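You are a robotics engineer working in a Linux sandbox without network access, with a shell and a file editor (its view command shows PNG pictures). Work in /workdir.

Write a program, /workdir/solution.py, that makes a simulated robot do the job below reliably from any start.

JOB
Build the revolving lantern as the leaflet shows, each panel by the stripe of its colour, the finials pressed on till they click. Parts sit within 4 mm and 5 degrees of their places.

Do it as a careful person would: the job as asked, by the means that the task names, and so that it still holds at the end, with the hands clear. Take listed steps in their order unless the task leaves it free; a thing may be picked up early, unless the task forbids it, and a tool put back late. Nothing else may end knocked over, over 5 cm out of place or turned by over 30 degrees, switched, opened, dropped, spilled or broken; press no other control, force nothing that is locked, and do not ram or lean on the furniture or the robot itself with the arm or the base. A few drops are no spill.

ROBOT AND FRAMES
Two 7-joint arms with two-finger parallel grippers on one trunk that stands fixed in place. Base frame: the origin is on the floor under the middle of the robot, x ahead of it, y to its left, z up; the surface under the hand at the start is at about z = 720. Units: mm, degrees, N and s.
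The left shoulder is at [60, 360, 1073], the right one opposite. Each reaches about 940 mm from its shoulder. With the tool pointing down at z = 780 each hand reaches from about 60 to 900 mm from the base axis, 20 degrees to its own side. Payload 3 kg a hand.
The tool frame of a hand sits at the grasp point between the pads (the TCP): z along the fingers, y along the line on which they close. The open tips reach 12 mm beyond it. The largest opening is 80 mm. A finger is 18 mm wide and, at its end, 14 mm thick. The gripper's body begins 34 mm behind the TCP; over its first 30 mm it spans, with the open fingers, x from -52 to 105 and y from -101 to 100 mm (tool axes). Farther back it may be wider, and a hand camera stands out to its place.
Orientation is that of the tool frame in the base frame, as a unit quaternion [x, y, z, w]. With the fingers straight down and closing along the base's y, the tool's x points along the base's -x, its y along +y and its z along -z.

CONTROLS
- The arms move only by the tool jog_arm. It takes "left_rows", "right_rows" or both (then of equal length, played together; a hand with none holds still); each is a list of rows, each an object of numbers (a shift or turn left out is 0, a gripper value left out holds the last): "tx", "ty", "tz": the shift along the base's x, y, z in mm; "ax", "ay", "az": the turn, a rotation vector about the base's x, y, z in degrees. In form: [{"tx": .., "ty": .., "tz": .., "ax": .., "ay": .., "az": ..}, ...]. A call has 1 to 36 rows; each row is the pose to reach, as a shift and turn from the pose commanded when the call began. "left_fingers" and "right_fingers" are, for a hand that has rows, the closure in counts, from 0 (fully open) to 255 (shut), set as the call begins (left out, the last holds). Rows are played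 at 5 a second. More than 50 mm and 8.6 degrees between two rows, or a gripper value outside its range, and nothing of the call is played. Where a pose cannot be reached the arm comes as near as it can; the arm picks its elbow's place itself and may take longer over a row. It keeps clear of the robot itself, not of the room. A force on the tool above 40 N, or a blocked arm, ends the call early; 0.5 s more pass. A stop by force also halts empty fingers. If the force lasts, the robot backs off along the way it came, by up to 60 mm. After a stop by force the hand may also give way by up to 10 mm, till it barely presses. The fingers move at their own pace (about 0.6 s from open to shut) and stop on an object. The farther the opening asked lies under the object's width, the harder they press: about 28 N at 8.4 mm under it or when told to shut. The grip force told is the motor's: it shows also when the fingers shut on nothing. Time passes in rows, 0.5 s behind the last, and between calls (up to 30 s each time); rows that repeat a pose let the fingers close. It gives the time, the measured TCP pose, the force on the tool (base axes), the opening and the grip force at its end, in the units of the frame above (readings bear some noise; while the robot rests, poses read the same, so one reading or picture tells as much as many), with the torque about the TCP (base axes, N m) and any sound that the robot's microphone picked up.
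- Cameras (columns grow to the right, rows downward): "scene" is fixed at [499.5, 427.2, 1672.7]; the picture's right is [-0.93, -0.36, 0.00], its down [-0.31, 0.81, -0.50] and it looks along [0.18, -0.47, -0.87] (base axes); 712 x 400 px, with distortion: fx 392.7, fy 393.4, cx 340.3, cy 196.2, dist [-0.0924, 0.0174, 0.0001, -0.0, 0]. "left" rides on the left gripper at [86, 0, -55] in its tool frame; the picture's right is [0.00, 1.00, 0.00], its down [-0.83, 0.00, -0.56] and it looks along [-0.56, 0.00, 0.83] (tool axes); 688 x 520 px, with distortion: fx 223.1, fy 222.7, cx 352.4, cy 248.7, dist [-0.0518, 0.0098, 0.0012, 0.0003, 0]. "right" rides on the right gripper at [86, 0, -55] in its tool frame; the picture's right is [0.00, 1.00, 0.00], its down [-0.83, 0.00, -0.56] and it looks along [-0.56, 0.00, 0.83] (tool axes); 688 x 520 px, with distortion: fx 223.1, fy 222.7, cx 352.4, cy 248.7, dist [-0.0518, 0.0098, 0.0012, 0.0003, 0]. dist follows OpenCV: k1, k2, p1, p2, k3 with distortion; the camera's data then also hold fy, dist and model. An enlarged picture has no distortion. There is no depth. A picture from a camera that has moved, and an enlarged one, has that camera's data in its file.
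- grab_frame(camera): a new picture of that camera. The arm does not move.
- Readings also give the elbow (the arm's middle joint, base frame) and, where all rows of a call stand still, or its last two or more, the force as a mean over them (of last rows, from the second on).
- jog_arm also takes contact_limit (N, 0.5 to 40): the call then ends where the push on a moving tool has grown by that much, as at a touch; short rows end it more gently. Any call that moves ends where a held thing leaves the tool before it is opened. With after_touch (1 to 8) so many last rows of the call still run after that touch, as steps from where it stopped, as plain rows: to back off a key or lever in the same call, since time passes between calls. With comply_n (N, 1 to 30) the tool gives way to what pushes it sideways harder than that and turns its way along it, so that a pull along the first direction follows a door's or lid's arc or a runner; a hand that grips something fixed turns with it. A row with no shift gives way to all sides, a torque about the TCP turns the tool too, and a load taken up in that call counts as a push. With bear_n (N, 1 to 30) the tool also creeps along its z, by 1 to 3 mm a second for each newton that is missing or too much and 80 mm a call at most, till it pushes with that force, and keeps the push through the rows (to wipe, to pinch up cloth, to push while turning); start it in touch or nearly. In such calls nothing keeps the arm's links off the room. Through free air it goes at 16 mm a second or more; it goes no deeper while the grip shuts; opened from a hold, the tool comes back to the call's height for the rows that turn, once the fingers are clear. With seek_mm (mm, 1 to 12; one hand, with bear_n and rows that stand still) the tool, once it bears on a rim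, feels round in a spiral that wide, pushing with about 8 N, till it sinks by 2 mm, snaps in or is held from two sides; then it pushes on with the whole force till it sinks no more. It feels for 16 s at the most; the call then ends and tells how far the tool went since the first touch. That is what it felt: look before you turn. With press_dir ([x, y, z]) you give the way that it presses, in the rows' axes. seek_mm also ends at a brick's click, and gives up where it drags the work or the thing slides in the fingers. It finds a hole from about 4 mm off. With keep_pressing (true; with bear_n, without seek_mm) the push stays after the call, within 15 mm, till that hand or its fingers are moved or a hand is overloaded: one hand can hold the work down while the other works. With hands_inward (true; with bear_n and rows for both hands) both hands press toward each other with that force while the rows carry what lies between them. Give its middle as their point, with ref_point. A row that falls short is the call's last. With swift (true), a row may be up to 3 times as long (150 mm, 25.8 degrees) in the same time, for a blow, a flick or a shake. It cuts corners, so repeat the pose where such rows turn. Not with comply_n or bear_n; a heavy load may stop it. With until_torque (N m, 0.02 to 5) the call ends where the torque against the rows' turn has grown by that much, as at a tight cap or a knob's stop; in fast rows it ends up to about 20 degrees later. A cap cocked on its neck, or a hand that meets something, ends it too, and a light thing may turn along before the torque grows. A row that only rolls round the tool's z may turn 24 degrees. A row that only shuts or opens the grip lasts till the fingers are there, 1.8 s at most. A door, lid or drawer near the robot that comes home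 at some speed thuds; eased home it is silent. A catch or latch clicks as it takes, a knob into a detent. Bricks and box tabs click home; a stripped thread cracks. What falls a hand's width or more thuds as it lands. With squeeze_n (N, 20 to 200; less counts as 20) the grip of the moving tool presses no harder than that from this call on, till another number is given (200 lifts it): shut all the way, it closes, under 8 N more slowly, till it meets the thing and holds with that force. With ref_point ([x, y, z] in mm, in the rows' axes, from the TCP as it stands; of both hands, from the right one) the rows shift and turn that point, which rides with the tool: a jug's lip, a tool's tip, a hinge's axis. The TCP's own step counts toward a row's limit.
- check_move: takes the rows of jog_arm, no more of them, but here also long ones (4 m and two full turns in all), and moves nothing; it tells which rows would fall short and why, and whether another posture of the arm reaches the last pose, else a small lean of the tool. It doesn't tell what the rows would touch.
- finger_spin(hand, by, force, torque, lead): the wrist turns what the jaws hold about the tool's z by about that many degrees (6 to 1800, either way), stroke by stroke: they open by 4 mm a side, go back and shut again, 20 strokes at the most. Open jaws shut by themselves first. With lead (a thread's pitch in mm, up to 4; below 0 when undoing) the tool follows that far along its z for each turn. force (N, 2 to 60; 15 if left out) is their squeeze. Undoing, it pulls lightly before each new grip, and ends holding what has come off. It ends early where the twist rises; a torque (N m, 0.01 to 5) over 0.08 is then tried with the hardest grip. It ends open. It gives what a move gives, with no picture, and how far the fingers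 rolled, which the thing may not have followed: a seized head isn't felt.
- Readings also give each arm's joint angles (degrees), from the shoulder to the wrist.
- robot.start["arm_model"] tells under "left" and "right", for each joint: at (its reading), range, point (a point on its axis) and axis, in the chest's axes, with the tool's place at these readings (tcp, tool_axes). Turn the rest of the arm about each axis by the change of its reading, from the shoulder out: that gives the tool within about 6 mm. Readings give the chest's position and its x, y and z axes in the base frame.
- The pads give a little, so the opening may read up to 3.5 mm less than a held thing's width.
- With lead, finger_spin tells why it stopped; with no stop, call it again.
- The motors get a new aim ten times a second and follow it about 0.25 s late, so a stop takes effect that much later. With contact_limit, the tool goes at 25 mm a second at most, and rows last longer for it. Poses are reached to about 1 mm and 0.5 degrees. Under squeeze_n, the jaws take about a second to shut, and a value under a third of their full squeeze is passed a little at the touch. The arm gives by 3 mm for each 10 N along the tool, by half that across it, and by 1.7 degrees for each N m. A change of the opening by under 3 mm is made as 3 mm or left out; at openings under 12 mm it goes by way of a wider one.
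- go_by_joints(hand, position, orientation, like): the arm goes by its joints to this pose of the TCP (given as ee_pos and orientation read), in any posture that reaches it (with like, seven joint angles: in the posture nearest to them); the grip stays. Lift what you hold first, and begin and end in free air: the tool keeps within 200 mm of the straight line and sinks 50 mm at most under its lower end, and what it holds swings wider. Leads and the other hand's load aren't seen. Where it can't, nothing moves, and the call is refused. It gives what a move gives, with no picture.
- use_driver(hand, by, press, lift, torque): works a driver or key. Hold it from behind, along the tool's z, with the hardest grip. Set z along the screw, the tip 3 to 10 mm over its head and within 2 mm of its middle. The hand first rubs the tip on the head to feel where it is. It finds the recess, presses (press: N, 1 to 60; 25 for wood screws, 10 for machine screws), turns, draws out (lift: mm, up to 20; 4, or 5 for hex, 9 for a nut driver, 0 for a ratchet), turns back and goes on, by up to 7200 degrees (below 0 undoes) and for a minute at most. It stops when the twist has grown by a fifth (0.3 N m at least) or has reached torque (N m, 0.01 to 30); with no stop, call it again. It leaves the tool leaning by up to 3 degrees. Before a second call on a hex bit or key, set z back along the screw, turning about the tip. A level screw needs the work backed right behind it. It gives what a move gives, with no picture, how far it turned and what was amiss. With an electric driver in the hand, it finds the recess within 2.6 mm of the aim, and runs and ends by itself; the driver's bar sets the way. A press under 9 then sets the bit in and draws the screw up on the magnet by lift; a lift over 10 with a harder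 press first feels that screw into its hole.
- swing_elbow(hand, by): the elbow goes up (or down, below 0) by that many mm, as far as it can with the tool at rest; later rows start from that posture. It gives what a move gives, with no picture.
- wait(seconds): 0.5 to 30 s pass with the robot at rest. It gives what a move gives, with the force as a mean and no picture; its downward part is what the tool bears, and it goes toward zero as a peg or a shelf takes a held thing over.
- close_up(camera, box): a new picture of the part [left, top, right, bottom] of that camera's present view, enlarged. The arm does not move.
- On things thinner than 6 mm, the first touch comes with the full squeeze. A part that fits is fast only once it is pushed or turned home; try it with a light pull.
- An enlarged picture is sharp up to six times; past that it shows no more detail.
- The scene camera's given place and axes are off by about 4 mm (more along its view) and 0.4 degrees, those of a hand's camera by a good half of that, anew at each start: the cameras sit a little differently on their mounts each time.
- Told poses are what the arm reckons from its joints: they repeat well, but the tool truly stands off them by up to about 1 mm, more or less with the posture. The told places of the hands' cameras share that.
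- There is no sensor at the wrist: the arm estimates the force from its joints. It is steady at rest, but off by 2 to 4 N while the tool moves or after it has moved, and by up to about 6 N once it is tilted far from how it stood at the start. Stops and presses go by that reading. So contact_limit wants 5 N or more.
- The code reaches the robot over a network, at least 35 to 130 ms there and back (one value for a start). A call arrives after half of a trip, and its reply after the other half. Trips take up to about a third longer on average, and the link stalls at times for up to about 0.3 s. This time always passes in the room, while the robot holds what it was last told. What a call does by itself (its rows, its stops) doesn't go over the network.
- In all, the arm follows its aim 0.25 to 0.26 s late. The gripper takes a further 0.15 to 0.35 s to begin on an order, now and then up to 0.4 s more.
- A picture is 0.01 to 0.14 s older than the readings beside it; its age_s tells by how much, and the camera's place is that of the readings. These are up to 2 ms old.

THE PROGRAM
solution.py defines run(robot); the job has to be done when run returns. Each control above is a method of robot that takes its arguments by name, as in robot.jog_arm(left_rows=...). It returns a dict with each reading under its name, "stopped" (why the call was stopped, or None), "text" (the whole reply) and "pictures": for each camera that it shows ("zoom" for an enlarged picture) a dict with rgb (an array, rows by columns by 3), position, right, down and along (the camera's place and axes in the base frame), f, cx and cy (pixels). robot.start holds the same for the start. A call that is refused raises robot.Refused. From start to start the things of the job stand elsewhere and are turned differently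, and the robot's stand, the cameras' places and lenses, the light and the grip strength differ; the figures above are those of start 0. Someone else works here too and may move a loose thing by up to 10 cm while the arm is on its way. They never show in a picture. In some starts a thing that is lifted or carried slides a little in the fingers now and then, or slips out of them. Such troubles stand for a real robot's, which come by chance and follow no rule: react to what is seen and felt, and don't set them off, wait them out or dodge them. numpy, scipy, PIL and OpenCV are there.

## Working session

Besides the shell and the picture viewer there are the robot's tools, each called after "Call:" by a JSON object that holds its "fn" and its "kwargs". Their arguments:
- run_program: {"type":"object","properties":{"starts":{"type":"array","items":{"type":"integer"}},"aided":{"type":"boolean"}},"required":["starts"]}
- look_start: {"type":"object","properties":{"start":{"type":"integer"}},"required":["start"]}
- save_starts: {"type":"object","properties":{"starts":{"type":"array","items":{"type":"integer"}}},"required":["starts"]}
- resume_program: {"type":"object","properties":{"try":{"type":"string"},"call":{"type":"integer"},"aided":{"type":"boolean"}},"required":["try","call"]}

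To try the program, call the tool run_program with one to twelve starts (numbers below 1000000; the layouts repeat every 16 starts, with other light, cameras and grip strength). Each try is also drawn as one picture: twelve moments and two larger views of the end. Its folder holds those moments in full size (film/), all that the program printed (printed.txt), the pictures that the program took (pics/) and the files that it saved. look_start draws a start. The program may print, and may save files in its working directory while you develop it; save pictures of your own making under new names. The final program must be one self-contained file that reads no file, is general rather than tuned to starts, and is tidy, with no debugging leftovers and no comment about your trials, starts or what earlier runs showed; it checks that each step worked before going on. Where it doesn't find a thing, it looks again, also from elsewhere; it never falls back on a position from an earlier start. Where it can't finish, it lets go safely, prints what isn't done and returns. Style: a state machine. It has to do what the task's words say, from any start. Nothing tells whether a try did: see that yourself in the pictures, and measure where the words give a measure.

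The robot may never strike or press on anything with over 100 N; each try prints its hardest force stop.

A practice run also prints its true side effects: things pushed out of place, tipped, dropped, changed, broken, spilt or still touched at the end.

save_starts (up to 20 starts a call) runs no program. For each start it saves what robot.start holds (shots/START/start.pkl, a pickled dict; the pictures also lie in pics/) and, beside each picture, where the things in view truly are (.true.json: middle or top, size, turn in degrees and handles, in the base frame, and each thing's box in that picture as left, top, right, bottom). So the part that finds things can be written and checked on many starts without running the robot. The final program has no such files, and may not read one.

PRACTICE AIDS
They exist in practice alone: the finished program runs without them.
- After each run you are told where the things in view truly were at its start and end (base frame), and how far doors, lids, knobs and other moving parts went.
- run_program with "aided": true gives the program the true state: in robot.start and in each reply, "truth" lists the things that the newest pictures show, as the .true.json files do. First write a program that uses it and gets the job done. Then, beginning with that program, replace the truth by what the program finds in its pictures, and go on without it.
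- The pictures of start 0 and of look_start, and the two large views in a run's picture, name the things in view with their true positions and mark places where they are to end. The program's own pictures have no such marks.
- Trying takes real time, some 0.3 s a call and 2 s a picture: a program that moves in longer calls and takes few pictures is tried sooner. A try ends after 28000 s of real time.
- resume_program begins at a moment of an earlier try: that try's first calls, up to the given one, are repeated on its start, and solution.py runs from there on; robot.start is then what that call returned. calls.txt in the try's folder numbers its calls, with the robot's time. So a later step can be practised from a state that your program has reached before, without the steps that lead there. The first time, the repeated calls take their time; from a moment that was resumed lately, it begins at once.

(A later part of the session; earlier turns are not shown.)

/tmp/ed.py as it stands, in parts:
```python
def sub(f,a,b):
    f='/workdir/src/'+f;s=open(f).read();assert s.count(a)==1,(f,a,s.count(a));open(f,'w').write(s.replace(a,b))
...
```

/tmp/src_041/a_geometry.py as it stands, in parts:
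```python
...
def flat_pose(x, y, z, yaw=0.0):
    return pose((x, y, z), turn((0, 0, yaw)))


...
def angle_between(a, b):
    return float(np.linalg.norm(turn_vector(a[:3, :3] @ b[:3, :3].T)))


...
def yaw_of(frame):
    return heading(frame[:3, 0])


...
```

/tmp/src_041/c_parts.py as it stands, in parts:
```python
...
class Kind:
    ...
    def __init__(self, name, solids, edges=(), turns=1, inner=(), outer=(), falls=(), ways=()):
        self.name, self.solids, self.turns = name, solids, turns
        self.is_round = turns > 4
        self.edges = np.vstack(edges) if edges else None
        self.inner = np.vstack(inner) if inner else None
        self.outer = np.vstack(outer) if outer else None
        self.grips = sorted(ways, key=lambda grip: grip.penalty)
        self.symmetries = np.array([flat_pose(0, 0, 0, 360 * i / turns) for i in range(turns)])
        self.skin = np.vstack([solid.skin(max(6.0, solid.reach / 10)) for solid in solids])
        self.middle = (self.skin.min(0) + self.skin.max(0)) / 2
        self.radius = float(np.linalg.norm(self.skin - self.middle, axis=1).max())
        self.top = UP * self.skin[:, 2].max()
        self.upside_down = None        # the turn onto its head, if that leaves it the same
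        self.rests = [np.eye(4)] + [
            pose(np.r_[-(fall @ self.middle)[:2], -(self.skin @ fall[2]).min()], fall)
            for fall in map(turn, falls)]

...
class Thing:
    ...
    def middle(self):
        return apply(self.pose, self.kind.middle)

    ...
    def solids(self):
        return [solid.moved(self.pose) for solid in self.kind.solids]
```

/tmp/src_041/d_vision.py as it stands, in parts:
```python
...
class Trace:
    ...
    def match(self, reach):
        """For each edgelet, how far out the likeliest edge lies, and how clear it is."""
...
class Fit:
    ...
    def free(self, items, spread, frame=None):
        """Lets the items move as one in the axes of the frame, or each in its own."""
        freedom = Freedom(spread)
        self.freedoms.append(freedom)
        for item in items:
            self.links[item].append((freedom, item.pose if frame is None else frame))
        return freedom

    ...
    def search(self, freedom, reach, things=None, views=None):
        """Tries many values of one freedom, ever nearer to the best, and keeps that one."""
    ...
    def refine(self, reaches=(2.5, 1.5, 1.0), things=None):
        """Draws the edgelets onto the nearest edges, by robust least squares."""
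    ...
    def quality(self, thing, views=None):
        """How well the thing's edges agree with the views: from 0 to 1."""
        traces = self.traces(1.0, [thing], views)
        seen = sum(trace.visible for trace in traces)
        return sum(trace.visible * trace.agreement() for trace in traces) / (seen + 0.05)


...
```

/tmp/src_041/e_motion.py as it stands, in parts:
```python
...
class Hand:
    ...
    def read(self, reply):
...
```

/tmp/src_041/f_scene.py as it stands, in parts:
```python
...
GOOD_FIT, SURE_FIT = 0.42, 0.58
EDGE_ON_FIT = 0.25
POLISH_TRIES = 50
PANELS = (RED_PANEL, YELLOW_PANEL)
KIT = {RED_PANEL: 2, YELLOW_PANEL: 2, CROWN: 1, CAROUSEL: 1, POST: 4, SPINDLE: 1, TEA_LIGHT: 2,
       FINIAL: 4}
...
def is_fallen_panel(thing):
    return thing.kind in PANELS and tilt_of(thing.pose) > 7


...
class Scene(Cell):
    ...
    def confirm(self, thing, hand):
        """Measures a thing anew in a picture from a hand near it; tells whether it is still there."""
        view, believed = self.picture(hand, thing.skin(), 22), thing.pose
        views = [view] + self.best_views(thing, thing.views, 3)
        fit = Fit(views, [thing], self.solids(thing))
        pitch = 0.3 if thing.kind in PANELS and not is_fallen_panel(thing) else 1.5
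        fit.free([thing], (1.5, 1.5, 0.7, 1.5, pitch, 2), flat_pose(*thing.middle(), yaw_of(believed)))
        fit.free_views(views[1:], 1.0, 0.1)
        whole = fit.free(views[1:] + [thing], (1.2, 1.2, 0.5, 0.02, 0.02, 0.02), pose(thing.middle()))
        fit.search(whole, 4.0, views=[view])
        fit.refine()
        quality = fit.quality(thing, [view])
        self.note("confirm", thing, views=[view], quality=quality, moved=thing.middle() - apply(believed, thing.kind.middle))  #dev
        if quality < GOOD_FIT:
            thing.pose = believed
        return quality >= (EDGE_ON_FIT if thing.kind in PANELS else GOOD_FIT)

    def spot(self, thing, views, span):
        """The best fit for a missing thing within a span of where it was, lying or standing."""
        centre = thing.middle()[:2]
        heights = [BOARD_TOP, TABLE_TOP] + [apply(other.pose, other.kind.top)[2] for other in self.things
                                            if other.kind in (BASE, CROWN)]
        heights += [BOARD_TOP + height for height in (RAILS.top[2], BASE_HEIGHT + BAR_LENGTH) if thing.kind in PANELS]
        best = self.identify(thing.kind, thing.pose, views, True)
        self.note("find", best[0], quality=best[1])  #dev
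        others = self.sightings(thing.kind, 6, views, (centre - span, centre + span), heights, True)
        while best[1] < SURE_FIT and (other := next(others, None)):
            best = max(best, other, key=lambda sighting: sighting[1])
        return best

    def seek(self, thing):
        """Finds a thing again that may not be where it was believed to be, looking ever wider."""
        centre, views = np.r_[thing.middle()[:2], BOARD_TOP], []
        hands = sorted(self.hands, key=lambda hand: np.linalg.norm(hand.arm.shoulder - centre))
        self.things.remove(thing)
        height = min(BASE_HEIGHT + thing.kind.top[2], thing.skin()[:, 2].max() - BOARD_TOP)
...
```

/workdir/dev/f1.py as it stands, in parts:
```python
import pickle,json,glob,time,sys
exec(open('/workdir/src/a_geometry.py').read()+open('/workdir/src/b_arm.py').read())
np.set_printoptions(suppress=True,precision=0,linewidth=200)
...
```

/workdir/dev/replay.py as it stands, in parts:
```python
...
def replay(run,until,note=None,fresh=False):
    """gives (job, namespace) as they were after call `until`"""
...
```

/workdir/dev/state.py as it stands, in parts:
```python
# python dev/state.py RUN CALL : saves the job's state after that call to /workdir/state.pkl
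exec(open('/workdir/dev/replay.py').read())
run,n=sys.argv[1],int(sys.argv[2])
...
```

View /workdir/runs/041_start85/film.png

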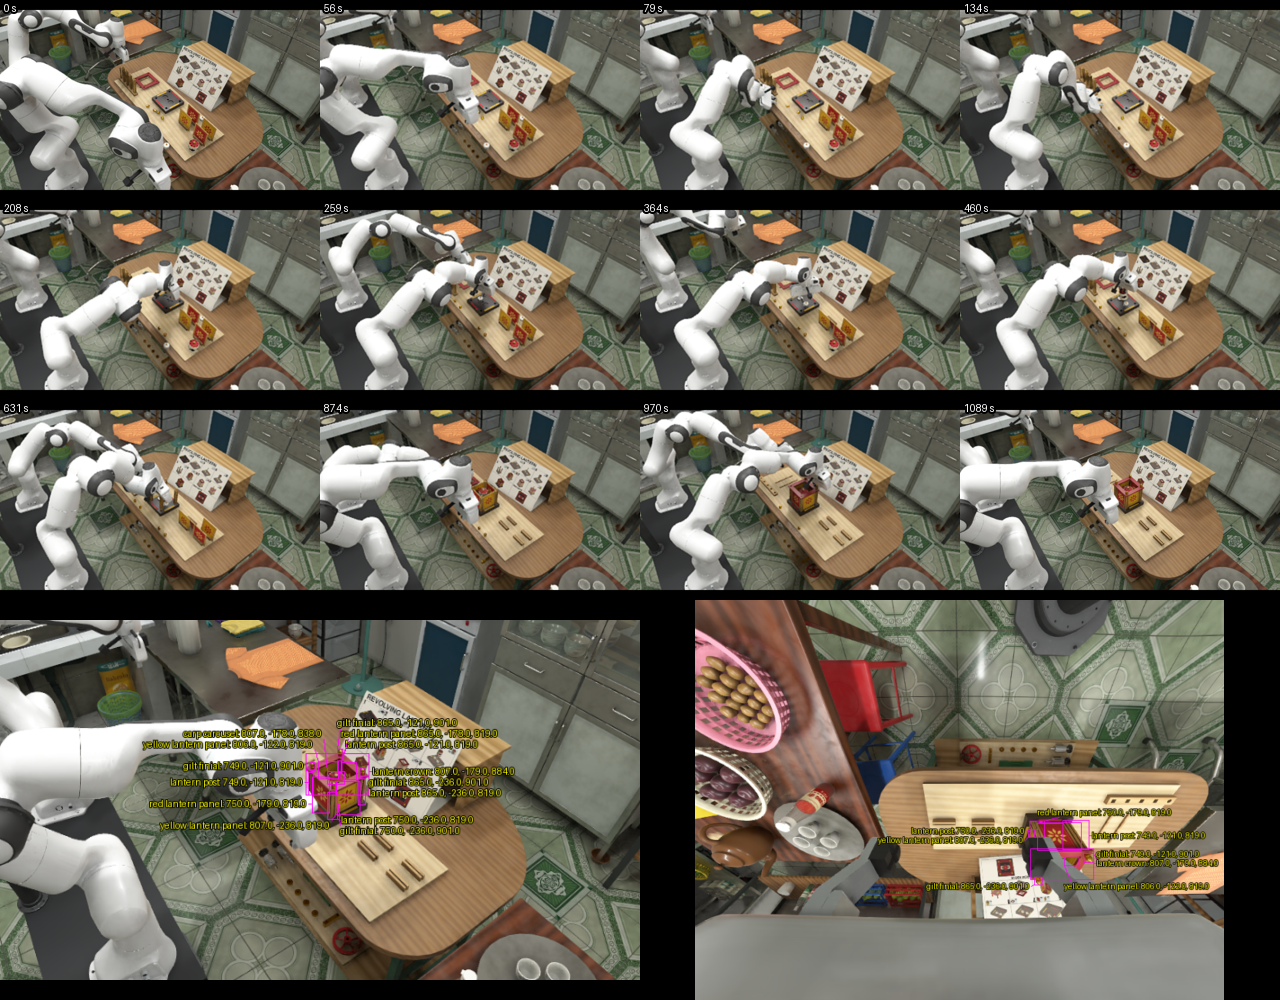

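```bash
cd /workdir; python - <<'EOF'
import glob,re,collections
S=collections.defaultdict(list)
for f in sorted(glob.glob('runs/0[24][1258]_start*/log.txt')):
    cur=None
    for l in open(f):
        m=re.match(r'#\d+ task ([a-z ]+) \[',l)
        if m:cur=m.group(1)
        m=re.match(r'#\d+ inspect off ([\d.]+) turned ([\d.]+)',l)
        if m:S[cur].append((float(m.group(1)),float(m.group(2)),f[5:16]))
import numpy as np
for k,v in S.items():
    a=np.array([x[:2] for x in v]);print(k,len(v),'off',np.percentile(a[:,0],[50,90,100]).round(1),'turn',np.percentile(a[:,1],[50,90,100]).round(1),[x for x in v if x[1]>3.2 or x[0]>2.6][:12])
EOF
grep -n "def make_carousel" -A32 src/c_parts.py; cat dev/replay.py; python dev/sum.py 041 | grep -i "tasks\|==" | cut -c1-100
```

```text
post 190 off [0.6 1.3 2. ] turn [1.9 3.4 4.8] [(0.99, 3.45, '021_start10'), (0.66, 3.23, '022_start44'), (0.61, 4.38, '022_start47'), (0.49, 3.56, '022_start49'), (1.17, 4.44, '022_start49'), (1.17, 4.78, '022_start54'), (0.71, 3.26, '022_start55'), (0.43, 3.87, '022_start55'), (1.77, 3.6, '025_start59'), (1.15, 3.46, '025_start62'), (1.71, 3.55, '025_start62'), (0.47, 3.33, '025_start71')]
spindle 48 off [0.4 0.6 0.8] turn [0.3 0.5 0.6] []
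tea light 95 off [0.6 1.  1.4] turn [0.5 0.8 1.1] []
carousel 51 off [0.8 1.2 1.4] turn [0.6 1.5 6.4] [(1.45, 5.79, '025_start57'), (1.2, 6.35, '025_start57'), (0.98, 5.6, '041_start85'), (0.82, 5.74, '041_start85')]
red panel 93 off [ 1.1  3.3 11.5] turn [0.4 1.7 6.2] [(3.39, 1.17, '022_start45'), (2.76, 0.42, '022_start45'), (3.2, 2.51, '022_start46'), (3.56, 1.71, '022_start47'), (3.39, 1.96, '022_start48'), (3.84, 1.6, '022_start49'), (3.99, 0.49, '022_start50'), (2.69, 0.29, '022_start52'), (3.13, 0.83, '022_start53'), (3.26, 1.0, '022_start54'), (2.92, 1.71, '022_start55'), (2.68, 0.49, '022_start55')]
yellow panel 101 off [2.  3.5 8.8] turn [0.6 2.  7.4] [(2.83, 1.31, '022_start44'), (5.26, 1.8, '022_start48'), (2.84, 0.43, '022_start50'), (2.76, 1.02, '022_start52'), (3.32, 1.11, '022_start53'), (2.92, 0.81, '022_start54'), (6.8, 5.92, '022_start55'), (6.47, 6.03, '022_start55'), (8.1, 6.97, '022_start55'), (8.76, 7.38, '022_start55'), (5.66, 4.89, '022_start55'), (5.17, 5.74, '022_start55')]
crown 44 off [1.2 1.6 2.7] turn [0.3 0.6 0.7] [(2.73, 0.55, '022_start55')]
224:def make_carousel():
225-    edges = [lathe_edges([(0, 0), (28.5, 0), (28.5, 54), (0, 54)], 4, ANY),
226-             ring_mark(UP * 54, 28.5, 4, ANY), ring_mark(UP * 67.5, 5.9, 2, WOOD),
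227-             lathe_edges([(6.3, 58), (6.3, 67)], 2, WOOD)]
228-    holds = [((x, 0, h), abs(x) / 2 + (h - 66) / 2) for x in (0, -4, 4) for h in (66.5, 68, 69.5)]
229-    return Kind("carousel", [cylinder(28.5, (0, 54.5)), cylinder(6.3, (54.5, 68))], edges, 36,
230-                [ring_spots(RED, 18, 54)], [ring_spots(RED, 40, 54)], tilts(90, 152),
231-                grips(12.8, holds, range(-10, 81, 10)) + grips(57, [((-6, 0, 40), 10)], (60, 90, 120, 150)))
232-
233-
234-def make_post():
235-    top = TENON_LENGTH + BAR_LENGTH
236-    bars = [box((2.5 * x, 9.5 * x), (2.5 * y, 9.5 * y), (TENON_LENGTH, top)) for x, y in CORNERS]
237-    tenon = box((-6, 6), (-6, 6), (0, TENON_LENGTH))
238-    core = box((-5, 5), (-5, 5), (TENON_LENGTH, top))
239-    end = top + PEG_LENGTH
240-    edges = [box_edges(bar, 5, WOOD) for bar in bars] + [
241-        box_edges(tenon, 3, WOOD), lathe_edges([(4.1, top), (4.1, end - 3), (2.45, end), (0, end)], 3, WOOD)]
242-    heights = (40, 80, 120, 136)
243-    ways = grips(19, [((0, 0, 127), 0), ((-4, 0, 127), 4)], range(0, 71, 10))
244-    ways += grips(19, [((-4, 0, height), 8) for height in (132, 115, 80, 45, 27)], (45, 65, 90, 115, 135))
245-    ways += grips(12, [((-3, 0, 9), 12)], (65, 90, 115, 135)) + grips(8.2, [((-3, 0, 150), 12)], (45, 65, 90, 115))
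246-    return Kind("post", bars + [tenon, core, cylinder(4.1, (top, end))], edges, 4,
247-                [spots(WOOD, (-5, 5), (-5, 5), heights)],
248-                [ring_spots(WOOD, 22, height, 6) for height in heights[1:]],
249-                tilts(90, 81, 99, 70, 110, 55, 125), ways)
250-
251-
252-def make_panel(name, colour):
253-    sheet = box((-52, 52), (-1.5, 1.5), (0, 118))
254-    edges = [box_edges(sheet, 5, WOOD)]
255-    edges += [frame_mark((0, 1.5 * side, 59), (-43.1 * side, 0, 0), (0, 0, 52.1), 6, colour)
256-              for side in (-1, 1)]
import os;os.environ['OMP_NUM_THREADS']=os.environ['OPENBLAS_NUM_THREADS']='1'
import pickle,glob,sys,time,json,cv2,numpy as np
np.set_printoptions(suppress=True,precision=1,linewidth=200)
class Stop(BaseException):pass
def records(run):
    f=open(f'/workdir/runs/{run}/replies.pkl','rb');out=[]
    try:
        while True:out.append(pickle.load(f))
    except EOFError:return out
class Replay:
    class Refused(Exception):pass
    def __init__(s,run,until):
        s.run=run;r=records(run);s.start=r[0];s.rec=r[1:];s.i=0;s.n=0;s.until=until;s.t=0;s.files=sorted(glob.glob(f'/workdir/runs/{run}/pics/*_zoom.png'),key=lambda f:int(f.split('/')[-1].split('_')[0]))
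        k=sum(x[0]=='close_up' and not isinstance(x[2],str) for x in s.rec);s.files=s.files[len(s.files)-k:]
    def __getattr__(s,name):
        def f(**k):
            if s.n>=s.until or s.i>=len(s.rec):raise Stop()
            nm,kk,reply=s.rec[s.i];s.i+=1
            if nm!=name:print('diverged at',s.n,nm,name);raise Stop()
            if isinstance(reply,str):raise s.Refused(reply)
            s.n+=1;s.t=reply.get('time_s',s.t)
            if name=='close_up':reply['pictures']['zoom']['rgb']=cv2.imread(s.files.pop(0))[...,::-1].copy()
            return reply
        return f
def replay(run,until,note=None,fresh=False):
    """gives (job, namespace) as they were after call `until`"""
    src=open(f'/workdir/runs/{run}/solution.py').read();src=src[:src.index('import pickle as _pk')]
    if fresh:src=''.join(open(f).read() for f in sorted(glob.glob('/workdir/src/*.py')))
    G={};exec(compile(src,'sol','exec'),G);G['print']=lambda *a:None
    if note:G['Scene'].note=note
    full=open(f'/workdir/runs/{run}/solution.py').read()
    if '\nKINDS=' in full:exec(full[full.index('\nKINDS='):],G)
    sp=f'/workdir/runs/{run}/state.pkl'
    if os.path.exists(sp):
        G['_pk']=pickle;exec(open('/workdir/dev/resume.py').read().replace('/workdir/states/*.pkl',sp).replace("_pk.dump(st,open('state.pkl','wb'))","pass"),G)
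    if '\n_Job0=' in full:
        G['SEED']=int(open(f'/workdir/runs/{run}/seed').read());t=full[full.index('\n_Job0='):];exec(t[:t.index('\nSEED=')]+'\n'+t[t.index('\nWINDOW='):],G)
    job=G['Job'](Replay(run,until))
    try:job.run()
    except Stop:pass
    return job,G
== 041_start84 end t=872 real=1649 cpu=93
   tasks 21 snaps 4 max off 1.4 turned 2.9 min q 0.36
== 041_start85 end t=1089 real=2024 cpu=116
   tasks 27 snaps 4 max off 1.4 turned 5.7 min q 0.51
== 041_start86 end t=837 real=1610 cpu=71
   tasks 23 snaps 4 max off 3.0 turned 3.4 min q 0.51
== 041_start87 end t=828 real=1598 cpu=86
   tasks 20 snaps 4 max off 1.0 turned 2.9 min q 0.34
== 041_start88 end t=942 real=1768 cpu=100
   tasks 23 snaps 4 max off 2.2 turned 3.4 min q 0.55
== 041_start89 end t=921 real=1836 cpu=89
   tasks 24 snaps 4 max off 1.8 turned 3.6 min q 0.36
== 041_start90 end t=950 real=1800 cpu=85
   tasks 23 snaps 4 max off 1.3 turned 2.8 min q 0.57
== 041_start91 end t=951 real=1825 cpu=122
   tasks 22 snaps 4 max off 2.7 turned 3.6 min q 0.40
== 041_start92 end t=930 real=1731 cpu=88
   tasks 23 snaps 4 max off 2.8 turned 3.0 min q 0.40
== 041_start93 end t=881 real=1676 cpu=83
   tasks 22 snaps 4 max off 2.4 turned 4.5 min q 0.42
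== 041_start94 end t=964 real=1764 cpu=98
   tasks 24 snaps 4 max off 1.8 turned 3.8 min q 0.43
== 041_start95 end t=947 real=1782 cpu=94
   tasks 27 snaps 4 max off 1.4 turned 3.4 min q 0.45
```

```bash
cd /workdir; cat > /tmp/c1.py <<'EOF'
exec(open('/workdir/dev/replay.py').read())
run=sys.argv[1];until=int(sys.argv[2])
def note(self,what,thing=None,views=(),**k):
    G=self.__class__.run.__globals__
    if what=='confirm' and thing.kind in G['PANELS']:
        pose,turn,Thing,Fit=G['pose'],G['turn'],G['Thing'],G['Fit']
        up=G['flat_pose'](*thing.pose[:3,3],G['yaw_of'](thing.pose));out=[]
        for lean in (-5,-2.5,0,2.5,5):
            t=Thing(thing.kind,up@pose(rotation=turn((lean,0,0))))
            fit=Fit(views,[t],self.solids(thing));fr=fit.free([t],(1,1,.5,1,.3,1),t.pose);fit.search(fr,2.);fit.refine()
            out.append('%.2f(%.1f)'%(fit.quality(t),np.degrees(np.arcsin(-(up[:3,1]@t.pose[:3,2])))))
        print(run,self.robot.n,'q %.2f'%k['quality'],'lean %.1f'%np.degrees(np.arcsin(-(up[:3,1]@thing.pose[:3,2]))),out,flush=True)
replay(run,until,note)
EOF
python /tmp/c1.py 041_start85 520 & python /tmp/c1.py 041_start89 450; wait; python /tmp/c1.py 041_start87 390 & python /tmp/c1.py 041_start84 410; wait; grep -n "class Grip" -A14 src/c_parts.py; sed -n 252,266p src/c_parts.py
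```

```text
041_start89 169 q 0.43 lean 2.0 ['0.15(-2.6)', '0.32(0.2)', '0.39(0.2)', '0.43(2.0)', '0.27(4.4)']
041_start85 130 q 0.51 lean 2.1 ['0.18(-5.7)', '0.15(-0.9)', '0.50(2.0)', '0.50(2.2)', '0.36(3.7)']
041_start89 335 q 0.42 lean -17.7 ['0.06(-4.7)', '0.05(-2.7)', '0.05(0.2)', '0.05(1.2)', '0.04(4.7)']
041_start89 362 q 0.74 lean -4.5 ['0.74(-4.4)', '0.35(-3.7)', '0.20(-1.3)', '0.19(2.4)', '0.16(6.1)']
041_start89 389 q 0.74 lean 2.5 ['0.11(-4.6)', '0.17(-1.2)', '0.44(1.9)', '0.75(2.6)', '0.75(2.6)']
041_start89 416 q 0.26 lean 2.4 ['0.43(-3.5)', '0.63(-3.7)', '0.40(-1.6)', '0.32(1.5)', '0.22(4.5)']
041_start89 438 q 0.44 lean -4.2 ['0.61(-4.2)', '0.61(-4.2)', '0.14(1.1)', '0.14(1.3)', '0.11(5.4)']
041_start85 384 q 0.59 lean 18.6 ['0.12(-5.0)', '0.10(-1.5)', '0.09(0.7)', '0.10(1.6)', '0.11(6.2)']
041_start85 414 q 0.50 lean -4.7 ['0.51(-4.7)', '0.50(-4.7)', '0.22(-1.7)', '0.22(3.5)', '0.22(3.5)']
041_start85 443 q 0.32 lean 2.1 ['0.66(-4.6)', '0.66(-4.5)', '0.44(-2.6)', '0.34(2.1)', '0.22(2.5)']
041_start85 465 q 0.57 lean -4.5 ['0.80(-4.7)', '0.58(-4.6)', '0.16(-1.2)', '0.13(1.2)', '0.10(4.6)']
041_start85 492 q 0.47 lean 2.5 ['0.18(-4.7)', '0.22(-0.5)', '0.48(2.5)', '0.48(2.6)', '0.29(2.7)']
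041_start84 83 q 0.61 lean 2.0 ['0.12(-4.7)', '0.14(-1.8)', '0.60(1.9)', '0.44(2.3)', '0.29(3.9)']
041_start87 283 q 0.75 lean 2.2 ['0.20(-3.5)', '0.26(0.1)', '0.36(2.2)', '0.75(2.3)', '0.74(2.3)']
041_start87 310 q 0.41 lean 1.1 ['0.14(-3.9)', '0.24(-1.5)', '0.56(0.9)', '0.53(2.3)', '0.52(2.3)']
041_start87 338 q 0.67 lean 1.9 ['0.16(-4.7)', '0.21(-0.7)', '0.28(1.5)', '0.52(2.0)', '0.37(2.6)']
041_start84 309 q 0.80 lean 17.5 ['0.08(-4.6)', '0.08(-2.0)', '0.05(-0.3)', '0.05(2.4)', '0.07(6.7)']
041_start87 365 q 0.78 lean 2.3 ['0.13(-3.9)', '0.17(-1.7)', '0.78(2.3)', '0.78(2.4)', '0.28(4.6)']
041_start84 339 q 0.63 lean 2.1 ['0.20(-3.0)', '0.20(-2.0)', '0.29(1.7)', '0.49(2.1)', '0.21(4.4)']
041_start84 368 q 0.49 lean 2.1 ['0.13(-4.0)', '0.26(0.4)', '0.45(0.9)', '0.49(2.1)', '0.49(2.2)']
041_start84 395 q 0.69 lean -4.7 ['0.69(-4.7)', '0.39(-3.8)', '0.14(0.2)', '0.13(1.9)', '0.10(5.8)']
95:class Grip:
96-    """A way to hold a thing: the tool's pose in the thing's frame, and what speaks against it.
97-
98-    The fingers come to it wider open than the thing is by one of the spares."""
99-
100-    def __init__(self, tool, width, penalty, spares=(16, 11, 7)):
101-        self.tool, self.width, self.penalty, self.spares = tool, width, penalty, spares
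102-
103-
104-def grips(width, holds, leans, rolls=(0,), penalty=0.0):
105-    """Grips that close along the thing's y; each hold is a point for the pads and its penalty."""
106-    result = []
107-    for (point, extra), lean, roll, spin in itertools.product(holds, leans, rolls, (0, 180)):
108-        rotation = tool_rotation(0, lean, spin, roll)
109-        cost = penalty + extra + 0.05 * abs(lean) + 0.2 * abs(roll) + spin / 180
def make_panel(name, colour):
    sheet = box((-52, 52), (-1.5, 1.5), (0, 118))
    edges = [box_edges(sheet, 5, WOOD)]
    edges += [frame_mark((0, 1.5 * side, 59), (-43.1 * side, 0, 0), (0, 0, 52.1), 6, colour)
              for side in (-1, 1)]
    inner = [spots(colour, (-31, 31), [0], (30, 44, 76, 92)), spots(colour, (-16, 0, 16), [0], [100])]
    outer = [spots(colour, (-60, 60), [0], (44, 76, 100)), spots(colour, (-30, 0, 30), [0], [128]),
             spots(colour, (-30, 0, 30), (-14, 14), [104])]
    holds = [((x, 0, h), abs(x) / 15 + (h - 109) / 2) for x in (0, -20, 20, 38) for h in (109, 113)]
    kind = Kind(name, [sheet], edges, 2, inner, outer, tilts(90, 78, 62, 45, 28, 14, axis=(1, 0, 0)),
                grips(3, holds, (0, 5, 10, 20, 30, 40)))
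    kind.upside_down = pose(kind.top, turn((180, 0, 0)))
    return kind
```

```bash
cd /workdir; cat > /tmp/e.py <<'EOF'
exec(open('/workdir/dev/ed.py').read())
sub('f_scene.py','''        pitch = 0.3 if thing.kind in PANELS and not is_fallen_panel(thing) else 1.5
        fit.free([thing], (1.5, 1.5, 0.7, 1.5, pitch, 2), flat_pose(*thing.middle(), yaw_of(believed)))
''','''        is_standing_panel = thing.kind in PANELS and not is_fallen_panel(thing)
        fit.free([thing], (1.5, 1.5, 0.7, 1.5, 0.3 if is_standing_panel else 1.5, 2),
                 flat_pose(*thing.middle(), yaw_of(believed)))
''')
sub('f_scene.py','''            thing.pose = believed
        return quality >= (EDGE_ON_FIT if thing.kind in PANELS else GOOD_FIT)
''','''            thing.pose = believed
            if is_standing_panel and self.has_swayed(thing, view):
                return True
        return quality >= (EDGE_ON_FIT if thing.kind in PANELS else GOOD_FIT)

    def has_swayed(self, panel, view):
        """Whether a view shows a panel with another lean in its rails; if so, that is noted."""
        foot, rated = flat_pose(*panel.pose[:3, 3], yaw_of(panel.pose)), []
        for lean in RAIL_LEANS:
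            other = Thing(panel.kind, foot @ pose(rotation=turn((lean, 0, 0))))
            fit = Fit([view], [other], self.solids(panel))
            fit.search(fit.free([other], (1, 1, 0.5, 1, 0.3, 1), other.pose), 2.0)
            fit.refine()
            rated.append((fit.quality(other), other.pose))
        quality, frame = max(rated, key=lambda pair: pair[0])
        self.note("sway", q=quality, by=angle_between(frame, panel.pose))  #dev
        if quality < GOOD_FIT + 0.05 or angle_between(frame, panel.pose) < 3:
            return False
        panel.pose, panel.views = frame, [view]
        return True
''')
sub('f_scene.py','POLISH_TRIES = 50\n','POLISH_TRIES = 50\nRAIL_LEANS = (-4.5, -2.5, 2.5, 4.5)\n')
EOF
python /tmp/e.py; cat > /tmp/c1.py <<'EOF'
exec(open('/workdir/dev/replay.py').read())
run=sys.argv[1];until=int(sys.argv[2])
def note(self,what,thing=None,views=(),**k):
    if what in('sway','task') and self.robot.n>until-12:print(run,self.robot.n,what,k.get('q'),k.get('by'),thing and thing.middle())
replay(run,until,note,True)
EOF
python /tmp/c1.py 041_start85 444 & python /tmp/c1.py 041_start89 417; wait; for s in 90 91 95; do echo == $s; grep -n -B3 -A14 "PRINT Trouble" runs/041_start$s/log.txt | grep -v around | cut -c1-180; done; python dev/sum.py 041 | sed -n '/start95/,$p' | cut -c1-150
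```

```text
041_start89 413 task None None [ 830.9 -354.6  790.4]
041_start89 416 sway 0.6339533875966665 5.866209907211931 None
041_start89 416 task None None [ 825.1 -354.7  790.5]
041_start85 438 task None None [ 767.4 -405.6  790.1]
041_start85 443 sway 0.6565419695963448 6.396515271695205 None
041_start85 443 task None None [ 762.  -405.6  789.6]
== 90
172-#409 confirm quality 0.77 moved [-1.4 -1.1  0.1]
173-#411 grip width 25.20
174-   #413 jog_arm stopped=stopped in row 7 (right hand): the held thing left the tool; the comma heard=thud
175:#413 PRINT Trouble: a crown has slipped out of the fingers.
176-#413 recover
177-#425 find crown [ 16.7 193.8 202.4] tilt 2 quality 0.00
178-#425 find crown [  9.4 229.6  10.5] tilt 5 score 0.77 quality 0.72
179-#425 found crown [  9.4 229.6  10.5] tilt 5 q 0.72
184-#433 task crown [  9.4 229.6  10.5] tilt 5 left c10.4 to [ -0.5  -1.2 148.2] tilt 0 z [ 3.3  0.1 -9.4] [ 3.5  0.  -9.4] t=719 real=1401 cpu=68
185-#436 confirm quality 0.78 moved [ 0.1 -1.   0.1]
186-#438 grip width 25.20
187-   #439 jog_arm stopped=stopped in row 4 (left hand): the held thing left the tool; the comman heard=None
188:#439 PRINT Trouble: a crown has slipped out of the fingers.
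189-#439 recover
190-#450 find crown [  8.1 228.3  10. ] tilt 5 quality 0.80
191-#450 found crown [  8.1 228.3  10. ] tilt 5 q 0.80
194-#458 task crown [  8.1 228.3  10. ] tilt 5 left c10.6 to [ -0.5  -1.2 148.2] tilt 0 z [ 4.9 -0.4 -8.7] [ 5.  -0.  -8.6] t=754 real=1455 cpu=72
195-#460 confirm quality 0.78 moved [-0.1  1.3  0.6]
196-#462 grip width 25.30
197-#468 gauge q 0.78 fq 0.67 own [-0.3 -0.3 -1.  -0.1  0.2 -0. ] whole [ 1.   1.5 -1.1 -0.1] slid 0.00
198-#472 gauge q 0.77 fq 0.69 own [-0.1 -0.4 -0.1 -0.1 -0.1 -0. ] whole [ 0.   0.2 -0.1 -0.1] slid 0.00
199-#475 lined off [-0.1  0.1  2. ] turn [0.1 0.3 0.2]
200-#478 gauge q 0.78 fq 0.67 own [-0.3 -0.1  0.4 -0.1  0.1 -0.1] whole [ 0.2  0.  -0.4 -0. ] slid 0.00
201-#478 enter depth 4.45
202-#480 lower left [-0.1  0.   0.7]
== 91
22-#30 confirm quality 0.86 moved [-0.3 -0.2 -0.1]
23-#32 grip width 16.30
24-   #34 jog_arm stopped=stopped in row 15 (left hand): the held thing left the tool; the comma heard=None
25:#34 PRINT Trouble: a finial has slipped out of the fingers.
26-#34 recover
27-#46 find finial [-197.6  -30.2   91.2] tilt 2 quality 0.08
28-#46 find finial [-156.7  -10.2    7.4] tilt 119 score 0.91 quality 0.77
29-#46 found finial [-156.7  -10.2    7.4] tilt 119 q 0.77
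30-#53 elbow by 25.99 left 6.77
39-#56 task finial [-111.4   76.6    8.3] tilt 85 right c10.7 to [-170.9   93.9    9.1] tilt 87 z [  0.4   0.8 -10. ] [ -0.5   0.3 -10. ] t=96 real=215 cpu=39
== 95
== 041_start95 end t=947 real=1782 cpu=94
  #28 task finial [-149.8 -29.2 12.3] tilt 0 right c2.3 to [-181.9 142. 1.1] tilt 0
     #31 confirm quality 0.01 moved [ 0.1 0.2 -0.2]
     #40 found finial [-108.1 8.8 10.5] tilt 1 q 0.83
   #74 task finial [-111. 97.3 8.4] tilt 89 right c21.1 to [-183.2 -268. 3.5] tilt 19
   #86 task base [-0.1 -0.1 14. ] tilt 1 right c1.6 to [-44. 0. 0.] tilt 1
     #91 push off [-55. 1.1 5.6] way [-42.6 0.6 0. ]
  #97 task tea light [-172.2 -137. 16.1] tilt 0 right c1.7 to [-41.8 31.6 21.2] tilt 0
     #122 unblock
   #122 task tea light [ 39.6 -453.2 4.1] tilt 0 right c16.5 to [-122.9 -178.2 0.9] tilt 0
  #350 task yellow panel [ -43.4 -224.6 58.8] tilt 1 right c2.2 to [-41.6 59.9 27.2] tilt 0
     #353 confirm quality 0.44 moved [0.8 0.3 0. ]
  #377 task yellow panel [ 20.3 -362.7 58.5] tilt 1 right c2.4 to [-43.1 -58. 26.9] tilt 0
     #381 confirm quality 0.36 moved [ 0.6 1. -1.3]
  #485 task finial [-182.1 -25.5 13.6] tilt 0 right c0.7 to [ 13.6 -58.6 154.2] tilt 0
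     #488 confirm quality 0.84 moved [-3.5 -1.3 -1.2]
  #537 task finial [-184.4 -207.8 13. ] tilt 0 right c0.4 to [-102.3 -59.2 154.8] tilt 0
     #561 push way [43. -0.2 -0. ] yaw 0.24
     #570 push way [ 3.8 -1.2 0. ] yaw 0.20
     #578 push way [ 0.1 -0.9 0. ] yaw 0.15
     #579 PRINT The lantern is built.
   tasks 27 snaps 4 max off 1.4 turned 3.4 min q 0.45
```

```bash
cd /workdir; python dev/build.py final; awk 'length>120' solution.py; python - <<'EOF'
import ast,re,collections
s=open('solution.py').read();t=ast.parse(s)
words=collections.Counter(re.findall(r'[A-Za-z_]\w*',re.sub(r'""".*?"""|#[^\n]*','',s,flags=re.S)))
for n in ast.walk(t):
    if isinstance(n,(ast.FunctionDef,ast.ClassDef)) and words[n.name]<2 and not n.name.startswith('__'):print('unused def',n.name)
    if isinstance(n,ast.Attribute) and isinstance(n.ctx,ast.Store) and not any(isinstance(m,ast.Attribute) and m.attr==n.attr and isinstance(m.ctx,ast.Load) for m in ast.walk(t)):print('unused attr',n.attr)
    if isinstance(n,ast.FunctionDef):
        st={m.id for m in ast.walk(n) if isinstance(m,ast.Name) and isinstance(m.ctx,ast.Store)}|{a.arg for a in n.args.args}
        ld={m.id for m in ast.walk(n) if isinstance(m,ast.Name) and isinstance(m.ctx,ast.Load)}
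        u=st-ld-{'_','self'}
        if u:print('unused local',n.name,u)
for n in t.body:
    if isinstance(n,ast.Assign):
        for m in ast.walk(n):
            if isinstance(m,ast.Name) and isinstance(m.ctx,ast.Store) and words[m.id]<2:print('unused const',m.id)
    if isinstance(n,(ast.Import,ast.ImportFrom)):
        for a in n.names:
            if words[(a.asname or a.name)]<2:print('unused import',a.name)
EOF
grep -n "open(\|pickle\|#dev\|note(\|start [0-9]\|trial\|earlier" solution.py; sed -n 1,40p solution.py; cat dev/build.py; grep -n -B1 -A1 '^$' solution.py | awk 'prev=="" && $0 ~ /^[0-9]+:$/ {c++} {prev=$0}' ; python - <<'EOF'
import re
s=open('/workdir/solution.py').read()
for m in re.finditer(r'\n\n\n+(?= )|\n\n\n\n+',s):print('blank run at',s[:m.start()].count('\n'))
EOF
```

```text
2833 lines
unused def aligning
919:            trials = best[random.integers(len(best), size=500)]
920:            trials = np.vstack([best, trials + scale * random.normal(size=(500, 6)) @ shape])
921:            places = rates @ trials.T.astype(np.float32) + evidence.shape[1] / 2
924:            scores -= 0.004 * (((trials + freedom.value) / freedom.spread) ** 2).sum(1)
925:            best = trials[np.argsort(-scores)[:keep]]
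959:        before, trials = outcome(), []
966:            trials.append(outcome())
967:        if trials:
968:            adopt_best(trials)
"""Builds the revolving lantern of the leaflet with two arms and their hand cameras."""
import heapq
import itertools
import math

import cv2
import numpy as np
from scipy.spatial.transform import Rotation

# ----------------------------------------------------------------------------------------------
# Geometry. Lengths are in mm, angles in degrees, poses are 4 x 4 matrices.
# ----------------------------------------------------------------------------------------------
UP = np.array([0.0, 0.0, 1.0])
TOOL_DOWN = np.diag([-1.0, 1.0, -1.0])


def turn(vector):
    """The rotation matrix of a rotation vector."""
    return cv2.Rodrigues(np.radians(np.asarray(vector, float)))[0]


def turn_vector(matrix):
    return np.degrees(Rotation.from_matrix(matrix).as_rotvec())


def pose(position=(0, 0, 0), rotation=None):
    result = np.eye(4)
    result[:3, 3] = position
    if rotation is not None:
        result[:3, :3] = rotation
    return result


def flat_pose(x, y, z, yaw=0.0):
    return pose((x, y, z), turn((0, 0, yaw)))


def inverse(frame):
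    return np.linalg.inv(frame)

import glob,sys
s=''.join(open(f).read() for f in sorted(glob.glob('/workdir/src/*.py')))
if sys.argv[1]=='dev':
    s="import os;os.environ['OMP_NUM_THREADS']=os.environ['OPENBLAS_NUM_THREADS']='1'\n"+s+open('/workdir/dev/hooks.py').read()+''.join(open(f).read() for f in sys.argv[2:])
else:
    s=''.join(l for l in s.splitlines(True) if not l.rstrip().endswith('#dev'))
    import re;s=re.sub(r'\n\n\n(    def )',r'\n\n\1',s)
compile(s,'s','exec');open('/workdir/solution.py','w').write(s);print(len(s.splitlines()),'lines')
```

```bash
cd /workdir; python - <<'EOF'
import re
f='src/a_geometry.py';s=open(f).read()
i=s.index('def aligning');j=s.index('\ndef ',i)+1;print(s[i:j]);open(f,'w').write(s[:i]+s[j:])
EOF
python dev/build.py final; sed -n '41,205p' solution.py; sed -n '194,266p;292,343p' src/e_motion.py
```

```text
def aligning(a, b):
    """The shortest rotation that takes the direction a to the direction b."""
    axis, cosine = np.cross(a, b), float(np.dot(a, b))
    if np.linalg.norm(axis) < 1e-9:
        return np.eye(3) if cosine > 0 else turn(180 * unit(np.cross(a, (0.6, 0.8, 0.1))))
    return turn(unit(axis) * math.degrees(math.atan2(np.linalg.norm(axis), cosine)))



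2825 lines

def apply(frame, points):
    return np.asarray(points, float) @ frame[:3, :3].T + frame[:3, 3]


def shifted(frame, by):
    return pose(frame[:3, 3] + by, frame[:3, :3])


def between(start, end, share):
    spin = turn_vector(end[:3, :3] @ start[:3, :3].T)
    return pose(start[:3, 3] + share * (end[:3, 3] - start[:3, 3]),
                turn(share * spin) @ start[:3, :3])


def distance(a, b):
    return float(np.linalg.norm(a[:3, 3] - b[:3, 3]))


def angle_between(a, b):
    return float(np.linalg.norm(turn_vector(a[:3, :3] @ b[:3, :3].T)))


def angles_from(rotation, frames):
    """The angle by which each of many poses is turned from a rotation."""
    cosines = ((frames[:, :3, :3] * rotation).sum((1, 2)) - 1) / 2
    return np.degrees(np.arccos(np.clip(cosines, -1, 1)))


def unit(vector):
    return np.asarray(vector, float) / (np.linalg.norm(vector) + 1e-12)


def heading(vector):
    return math.degrees(math.atan2(vector[1], vector[0]))


def yaw_of(frame):
    return heading(frame[:3, 0])


def tilt_of(frame):
    return math.degrees(math.acos(np.clip(frame[2, 2], -1, 1)))


def wrapped(angle, period=360.0):
    return (angle + period / 2) % period - period / 2


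def tool_rotation(towards, lean, spin=0.0, roll=0.0):
    """A tool that leans from straight down towards a heading.

    With spin 0 its camera is under it, with spin 180 on top; roll tips the closing line."""
    return (turn((0, 0, towards)) @ turn((roll, 0, 0)) @ turn((0, -lean, 0))
            @ turn((0, 0, spin)) @ TOOL_DOWN)


def circle(count):
    angles = np.linspace(0, 2 * np.pi, count, endpoint=False)
    return np.c_[np.cos(angles), np.sin(angles), np.zeros(count)]


class Solid:
    """A box or an upright cylinder in the frame of the thing that it belongs to."""

    def __init__(self, frame, half, is_round=False):
        self.frame, self.half, self.is_round = frame, np.asarray(half, float), is_round
        self.reach = float(np.linalg.norm(self.half))

    def moved(self, frame):
        return Solid(frame @ self.frame, self.half, self.is_round)

    def gap(self, points):
        """The signed distance of each point from the surface."""
        local = self.frame[:3, :3].T @ (points - self.frame[:3, 3]).T
        if self.is_round:
            over = np.array([np.hypot(local[0], local[1]) - self.half[0], np.abs(local[2]) - self.half[2]])
        else:
            over = np.abs(local) - self.half[:, None]
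        return np.sqrt((np.maximum(over, 0) ** 2).sum(0)) + np.minimum(over.max(0), 0)

    def hides(self, eye, points, grown=0.0):
        """Which of the points lie behind this solid as seen from the eye."""
        start = (eye - self.frame[:3, 3]) @ self.frame[:3, :3]
        way = (points - eye) @ self.frame[:3, :3]
        way = np.where(np.abs(way) < 1e-9, 1e-9, way)
        half = self.half + grown
        one, other = (-half - start) / way, (half - start) / way
        enter, leave = np.minimum(one, other).max(1), np.maximum(one, other).min(1)
        if self.is_round:
            square = (way[:, :2] ** 2).sum(1)
            middle = -(way[:, :2] @ start[:2]) / square
            spread = middle ** 2 - (start[:2] @ start[:2] - half[0] ** 2) / square
            spread = np.sqrt(np.maximum(spread, 0))
            enter, leave = np.maximum(enter, middle - spread), np.minimum(leave, middle + spread)
        return (enter < leave) & (enter < 1) & (leave > 0)

    def outline(self, grown):
        """Points whose convex hull is the solid, grown by a margin."""
        across = (circle(12) if self.is_round
                  else np.array([(x, y, 0) for x in (-1, 0, 1) for y in (-1, 0, 1)]))
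        points = np.vstack([across + z * UP for z in (-1, 0, 1)])
        return apply(self.frame, points * (self.half + grown))

    def skin(self, spacing):
        """Points on the surface, at most the spacing apart."""
        def ticks(half):
            return np.linspace(-half, half, math.ceil(2 * half / spacing) + 1)

        if self.is_round:
            radius = self.half[0]
            rings = [(radius, z) for z in ticks(self.half[2])]
            rings += [(r, side * self.half[2]) for side in (-1, 1)
                      for r in np.arange(radius - spacing, 0, -spacing)]
            points = [r * circle(max(6, math.ceil(6.3 * r / spacing))) + z * UP for r, z in rings]
            return apply(self.frame, np.vstack(points))
        grid = np.stack(np.meshgrid(*[ticks(half) for half in self.half]), -1).reshape(-1, 3)
        return apply(self.frame, grid[(np.abs(grid) > self.half - 1e-6).any(1)])


def box(x, y, z):
    """A box from the ranges that it spans."""
    spans = np.array([x, y, z], float)
    return Solid(pose(spans.mean(1)), np.abs(spans[:, 1] - spans[:, 0]) / 2)


def cylinder(radius, z):
    return Solid(pose((0, 0, (z[0] + z[1]) / 2)), (radius, radius, abs(z[1] - z[0]) / 2), True)


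def least_gap(points, solids, radii=0.0):
    """The least distance between the balls around the points and the solids."""
    low, high = points.min(0), points.max(0)
    margin, least = np.max(radii) + 40.0, 40.0
    for solid in solids:
        middle = solid.frame[:3, 3]
        extent = np.abs(solid.frame[:3, :3]) @ solid.half + margin
        if (middle + extent > low).all() and (middle - extent < high).all():
            least = min(least, float((solid.gap(points) - radii).min()))
    return least


def gaps_at(frames, points, solids):
    """The least distance between some points and the solids, with the points in each of the frames."""
    placed = (points @ frames[:, :3, :3].transpose(0, 2, 1) + frames[:, None, :3, 3]).reshape(-1, 3)
    return np.min([solid.gap(placed) for solid in solids], 0).reshape(len(frames), -1).min(1)


def hidden(eye, points, solids, grown=0.0):
    """Which of the points some solid hides from the eye."""
    result = np.zeros(len(points), bool)
    if not len(points):
        return result
    middle = points.mean(0)
    way, spread = middle - eye, float(np.linalg.norm(points - middle, axis=1).max())
    for solid in solids:
        offset = solid.frame[:3, 3] - eye
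        share = min(max(offset @ way / (way @ way), 0.0), 1.0)
        if np.linalg.norm(offset - share * way) < solid.reach + spread + 2:
            result |= solid.hides(eye, points, grown)
    return result


# ----------------------------------------------------------------------------------------------
# The shape and the kinematics of an arm.
        outward, ways_in = np.array((0, hand.arm.side, 0)), {}
        asides = 0 * outward, 130 * outward, -110 * hand.pose[:3, 2], 130 * outward - (130, 0, 0)
        for aside, height in itertools.product(asides, heights):
            if height not in ways_in:
                ways_in[height] = list(self.exits(hand, target, posture, height, asides[0], opening, solids))
            for (up, first), (down, last) in itertools.product(
                    self.exits(hand, hand.pose, hand.joints, height, aside, opening, solids), ways_in[height]):
                count = math.ceil(np.abs(down[-1] - up[-1]) @ (8, 8, 6, 6, 2, 3, 1.5) / 30) + 1
                joints = np.vstack([up, np.linspace(up[-1], down[-1], count + 1)[1:-1], down[::-1]])
                tools = [hand.aim, *hand.arm.forward(joints)[0][1:-1], target]
                done = np.cumsum([0] + [distance(a, b) + angle_between(a, b)
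                                        for a, b in zip(tools, tools[1:])])
                needed = np.min([np.minimum(gap + 0.7 * far, max(gap, 0) + 0.15 * far)
                                 for gap, far in ((first[0], done), (last[0], done[-1] - done))], 0)
                across, room = slice(len(up), -len(down)), list(first)
                for gap, need in zip(self.clearances(hand, joints[across], opening, solids), needed[across]):
                    if gap < min(need, ROUTE_CLEARANCE) - 2:
                        break
                    room.append(gap)
                else:
                    room = np.maximum(room + last[::-1], 0.0)
                    return paced(tools, 12 + 1.2 * np.minimum(room[:-1], room[1:]))
        return None

    def travel(self, hand, target, posture=None, opening=None, alone=True):
        """Goes to the target by a clear way, if need be by way of home. Alone: the other goes home."""
        other = self.other(hand)
        if alone:
            self.withdraw(other)
        width = hand.opening if opening is None else opening
        for _ in range(4):
            postures = hand.arm.postures(target, hand.joints) if posture is None else [posture]
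            if not postures:
                break
            goal = min(postures, key=lambda joints: np.abs(joints - hand.joints).sum())
            apart = list(self.clearances(hand, np.array([hand.joints, goal]), width, other.solids()))
            solids = self.solids(hand.load) + self.unexplored
            solids += other.solids(margin=np.clip(min(apart) - 10, 0, ARM_MARGIN))
            rows = apart[1] > 5 and self.route(hand, target, goal, width, solids)
            if rows:
                if self.play(hand, rows + rows[-1:], opening)["stopped"] or hand.force > BUMP:
                    raise Bumped(f"the {hand.name} hand has met something on its way")
                self.raise_elbow(hand, goal)
                if distance(hand.pose, target) < 3 and angle_between(hand.pose, target) < 2:
                    return
            elif alone and target is not hand.home and distance(hand.pose, hand.home) > 10:
                self.travel(hand, hand.home)
            else:
                break
        raise NoWay(f"the {hand.name} hand finds no way to {target[:3, 3].round()}")

    def raise_elbow(self, hand, posture):
        """Brings the elbow back up if the arm has let it sink below that of the posture meant."""
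        meant, found = hand.arm.forward([posture, hand.joints])[1][:, 3, 2]
        if meant - found > 20:
            self.call("swing_elbow", hand=hand.name, by=float(meant - found))
            self.note("elbow", by=float(meant - found), left=float(meant - hand.arm.forward(hand.joints)[1][0, 3, 2]))  #dev

    def withdraw(self, hand):
        """Takes a hand home; if the other one bars the way, that one goes home first."""
        if distance(hand.pose, hand.home) < 10:
            return
        try:
            self.travel(hand, hand.home, alone=False)
        except NoWay:
            for one in (self.other(hand), hand):
                self.travel(one, one.home, alone=False)

    def has_room(self, hand, target):
        """Whether the robot would let a hand go straight to a pose past the other arm."""
        rows = [row_to(between(hand.aim, target, share), hand.aim) for share in (0.2, 0.6, 1.0)]
        return CROWDED not in self.call("check_move", **{hand.name + "_rows": rows})["text"]

        outward = heading(target - hand.arm.shoulder)
        turns = np.array([tool_rotation(outward + swing, lean, roll)
                          for swing in (-50, -25, 0, 25, 50) for lean in (0, 20, 40, 60)
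                          for roll in ((-90, 0, 90, 180) if spin is None else (spin,))])
        eyes = [target + turn((0, 0, around)) @ turn((0, -up, 0)) @ (far, 0, 0)
                for around in azimuth + np.arange(0, 360, 22.5)
                for up in (elevation - 15, elevation, elevation + 15)
                for far in (0.8 * reach, reach, 1.25 * reach, 1.6 * reach)]
        tools = np.tile(np.eye(4), (len(eyes), len(turns), 1, 1))
        tools[..., :3, :3] = turns
        tools[..., :3, 3] = np.array(eyes)[:, None] - turns @ hand.mount[:3, 3]
        tools = np.vstack([hand.aim[None], tools.reshape(-1, 4, 4)])
        cameras = tools @ hand.mount
        ways = cameras[:, :3, 3] - target
        local = (points - cameras[:, None, :3, 3]) @ cameras[:, :3, :3]
        aside, under = np.degrees(np.arctan2(local[..., :2].transpose(2, 0, 1), local[..., 2]))
        framing = ((aside / 45) ** 6 + ((under + 15) / 32) ** 6).mean(1)
        far = np.linalg.norm(ways, axis=1)
        around = wrapped(np.degrees(np.arctan2(ways[:, 1], ways[:, 0])) - azimuth, period)
        up = np.degrees(np.arcsin(ways[:, 2] / far))
        cost = ((around * np.cos(np.radians(elevation)) / 22) ** 2 + ((up - elevation) / 18) ** 2
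                + (np.log(far / reach) / 0.3) ** 2 + framing
                + angles_from(hand.pose[:3, :3], tools) / 150 + 1.5)
        cost[0] += -1.5 if spin is None else np.inf
        cost[(hand.arm.slack(tools) < 5) | (framing > 12)] = np.inf
        solids = self.solids(hand.load) + self.unexplored + list(keep_off)
        hidden_by = self.solids(hand.load) if hidden_by is None else hidden_by
        waiting = [(cost[i], False, i) for i in np.argsort(cost)[:500] if np.isfinite(cost[i])]
        while waiting:
            total, rated, i = heapq.heappop(waiting)
            if not rated:
                blocked = hidden(cameras[i][:3, 3], points, hidden_by + hand.gripper(tools[i]), -0.6)
                heapq.heappush(waiting, (total + 12 * blocked.mean(), True, i))
            elif least_gap(apply(tools[i], PALM_SKIN[::3]), solids) >= 20:
                for posture in hand.arm.postures(tools[i], hand.joints) if i else [hand.joints]:
                    if next(self.clearances(hand, posture[None], hand.opening, solids)) > 20:
                        yield tools[i], posture
                        break

    def face(self, hand, points, *wishes, alone=True, suits=lambda: True, **more):
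        """Brings a hand's camera to a good view of the points that suits; tells whether it could."""
        for tool, posture in itertools.islice(self.viewpoints(hand, points, *wishes, **more), 8):
            try:
                if distance(tool, hand.aim) > 0:
                    self.travel(hand, tool, posture, alone=alone)
            except NoWay:
                continue
            if suits():
                return True
        return False
```

```bash
cd /workdir; python dev/build.py final; rm -rf /tmp/src_042; cp -r src /tmp/src_042; cp solution.py /tmp/solution_042.py; tail -5 solution.py
```

```text
2825 lines
        print("Not in place: " + ", ".join(missing) + "." if missing else "The lantern is built.")


def run(robot):
    Job(robot).run()
```

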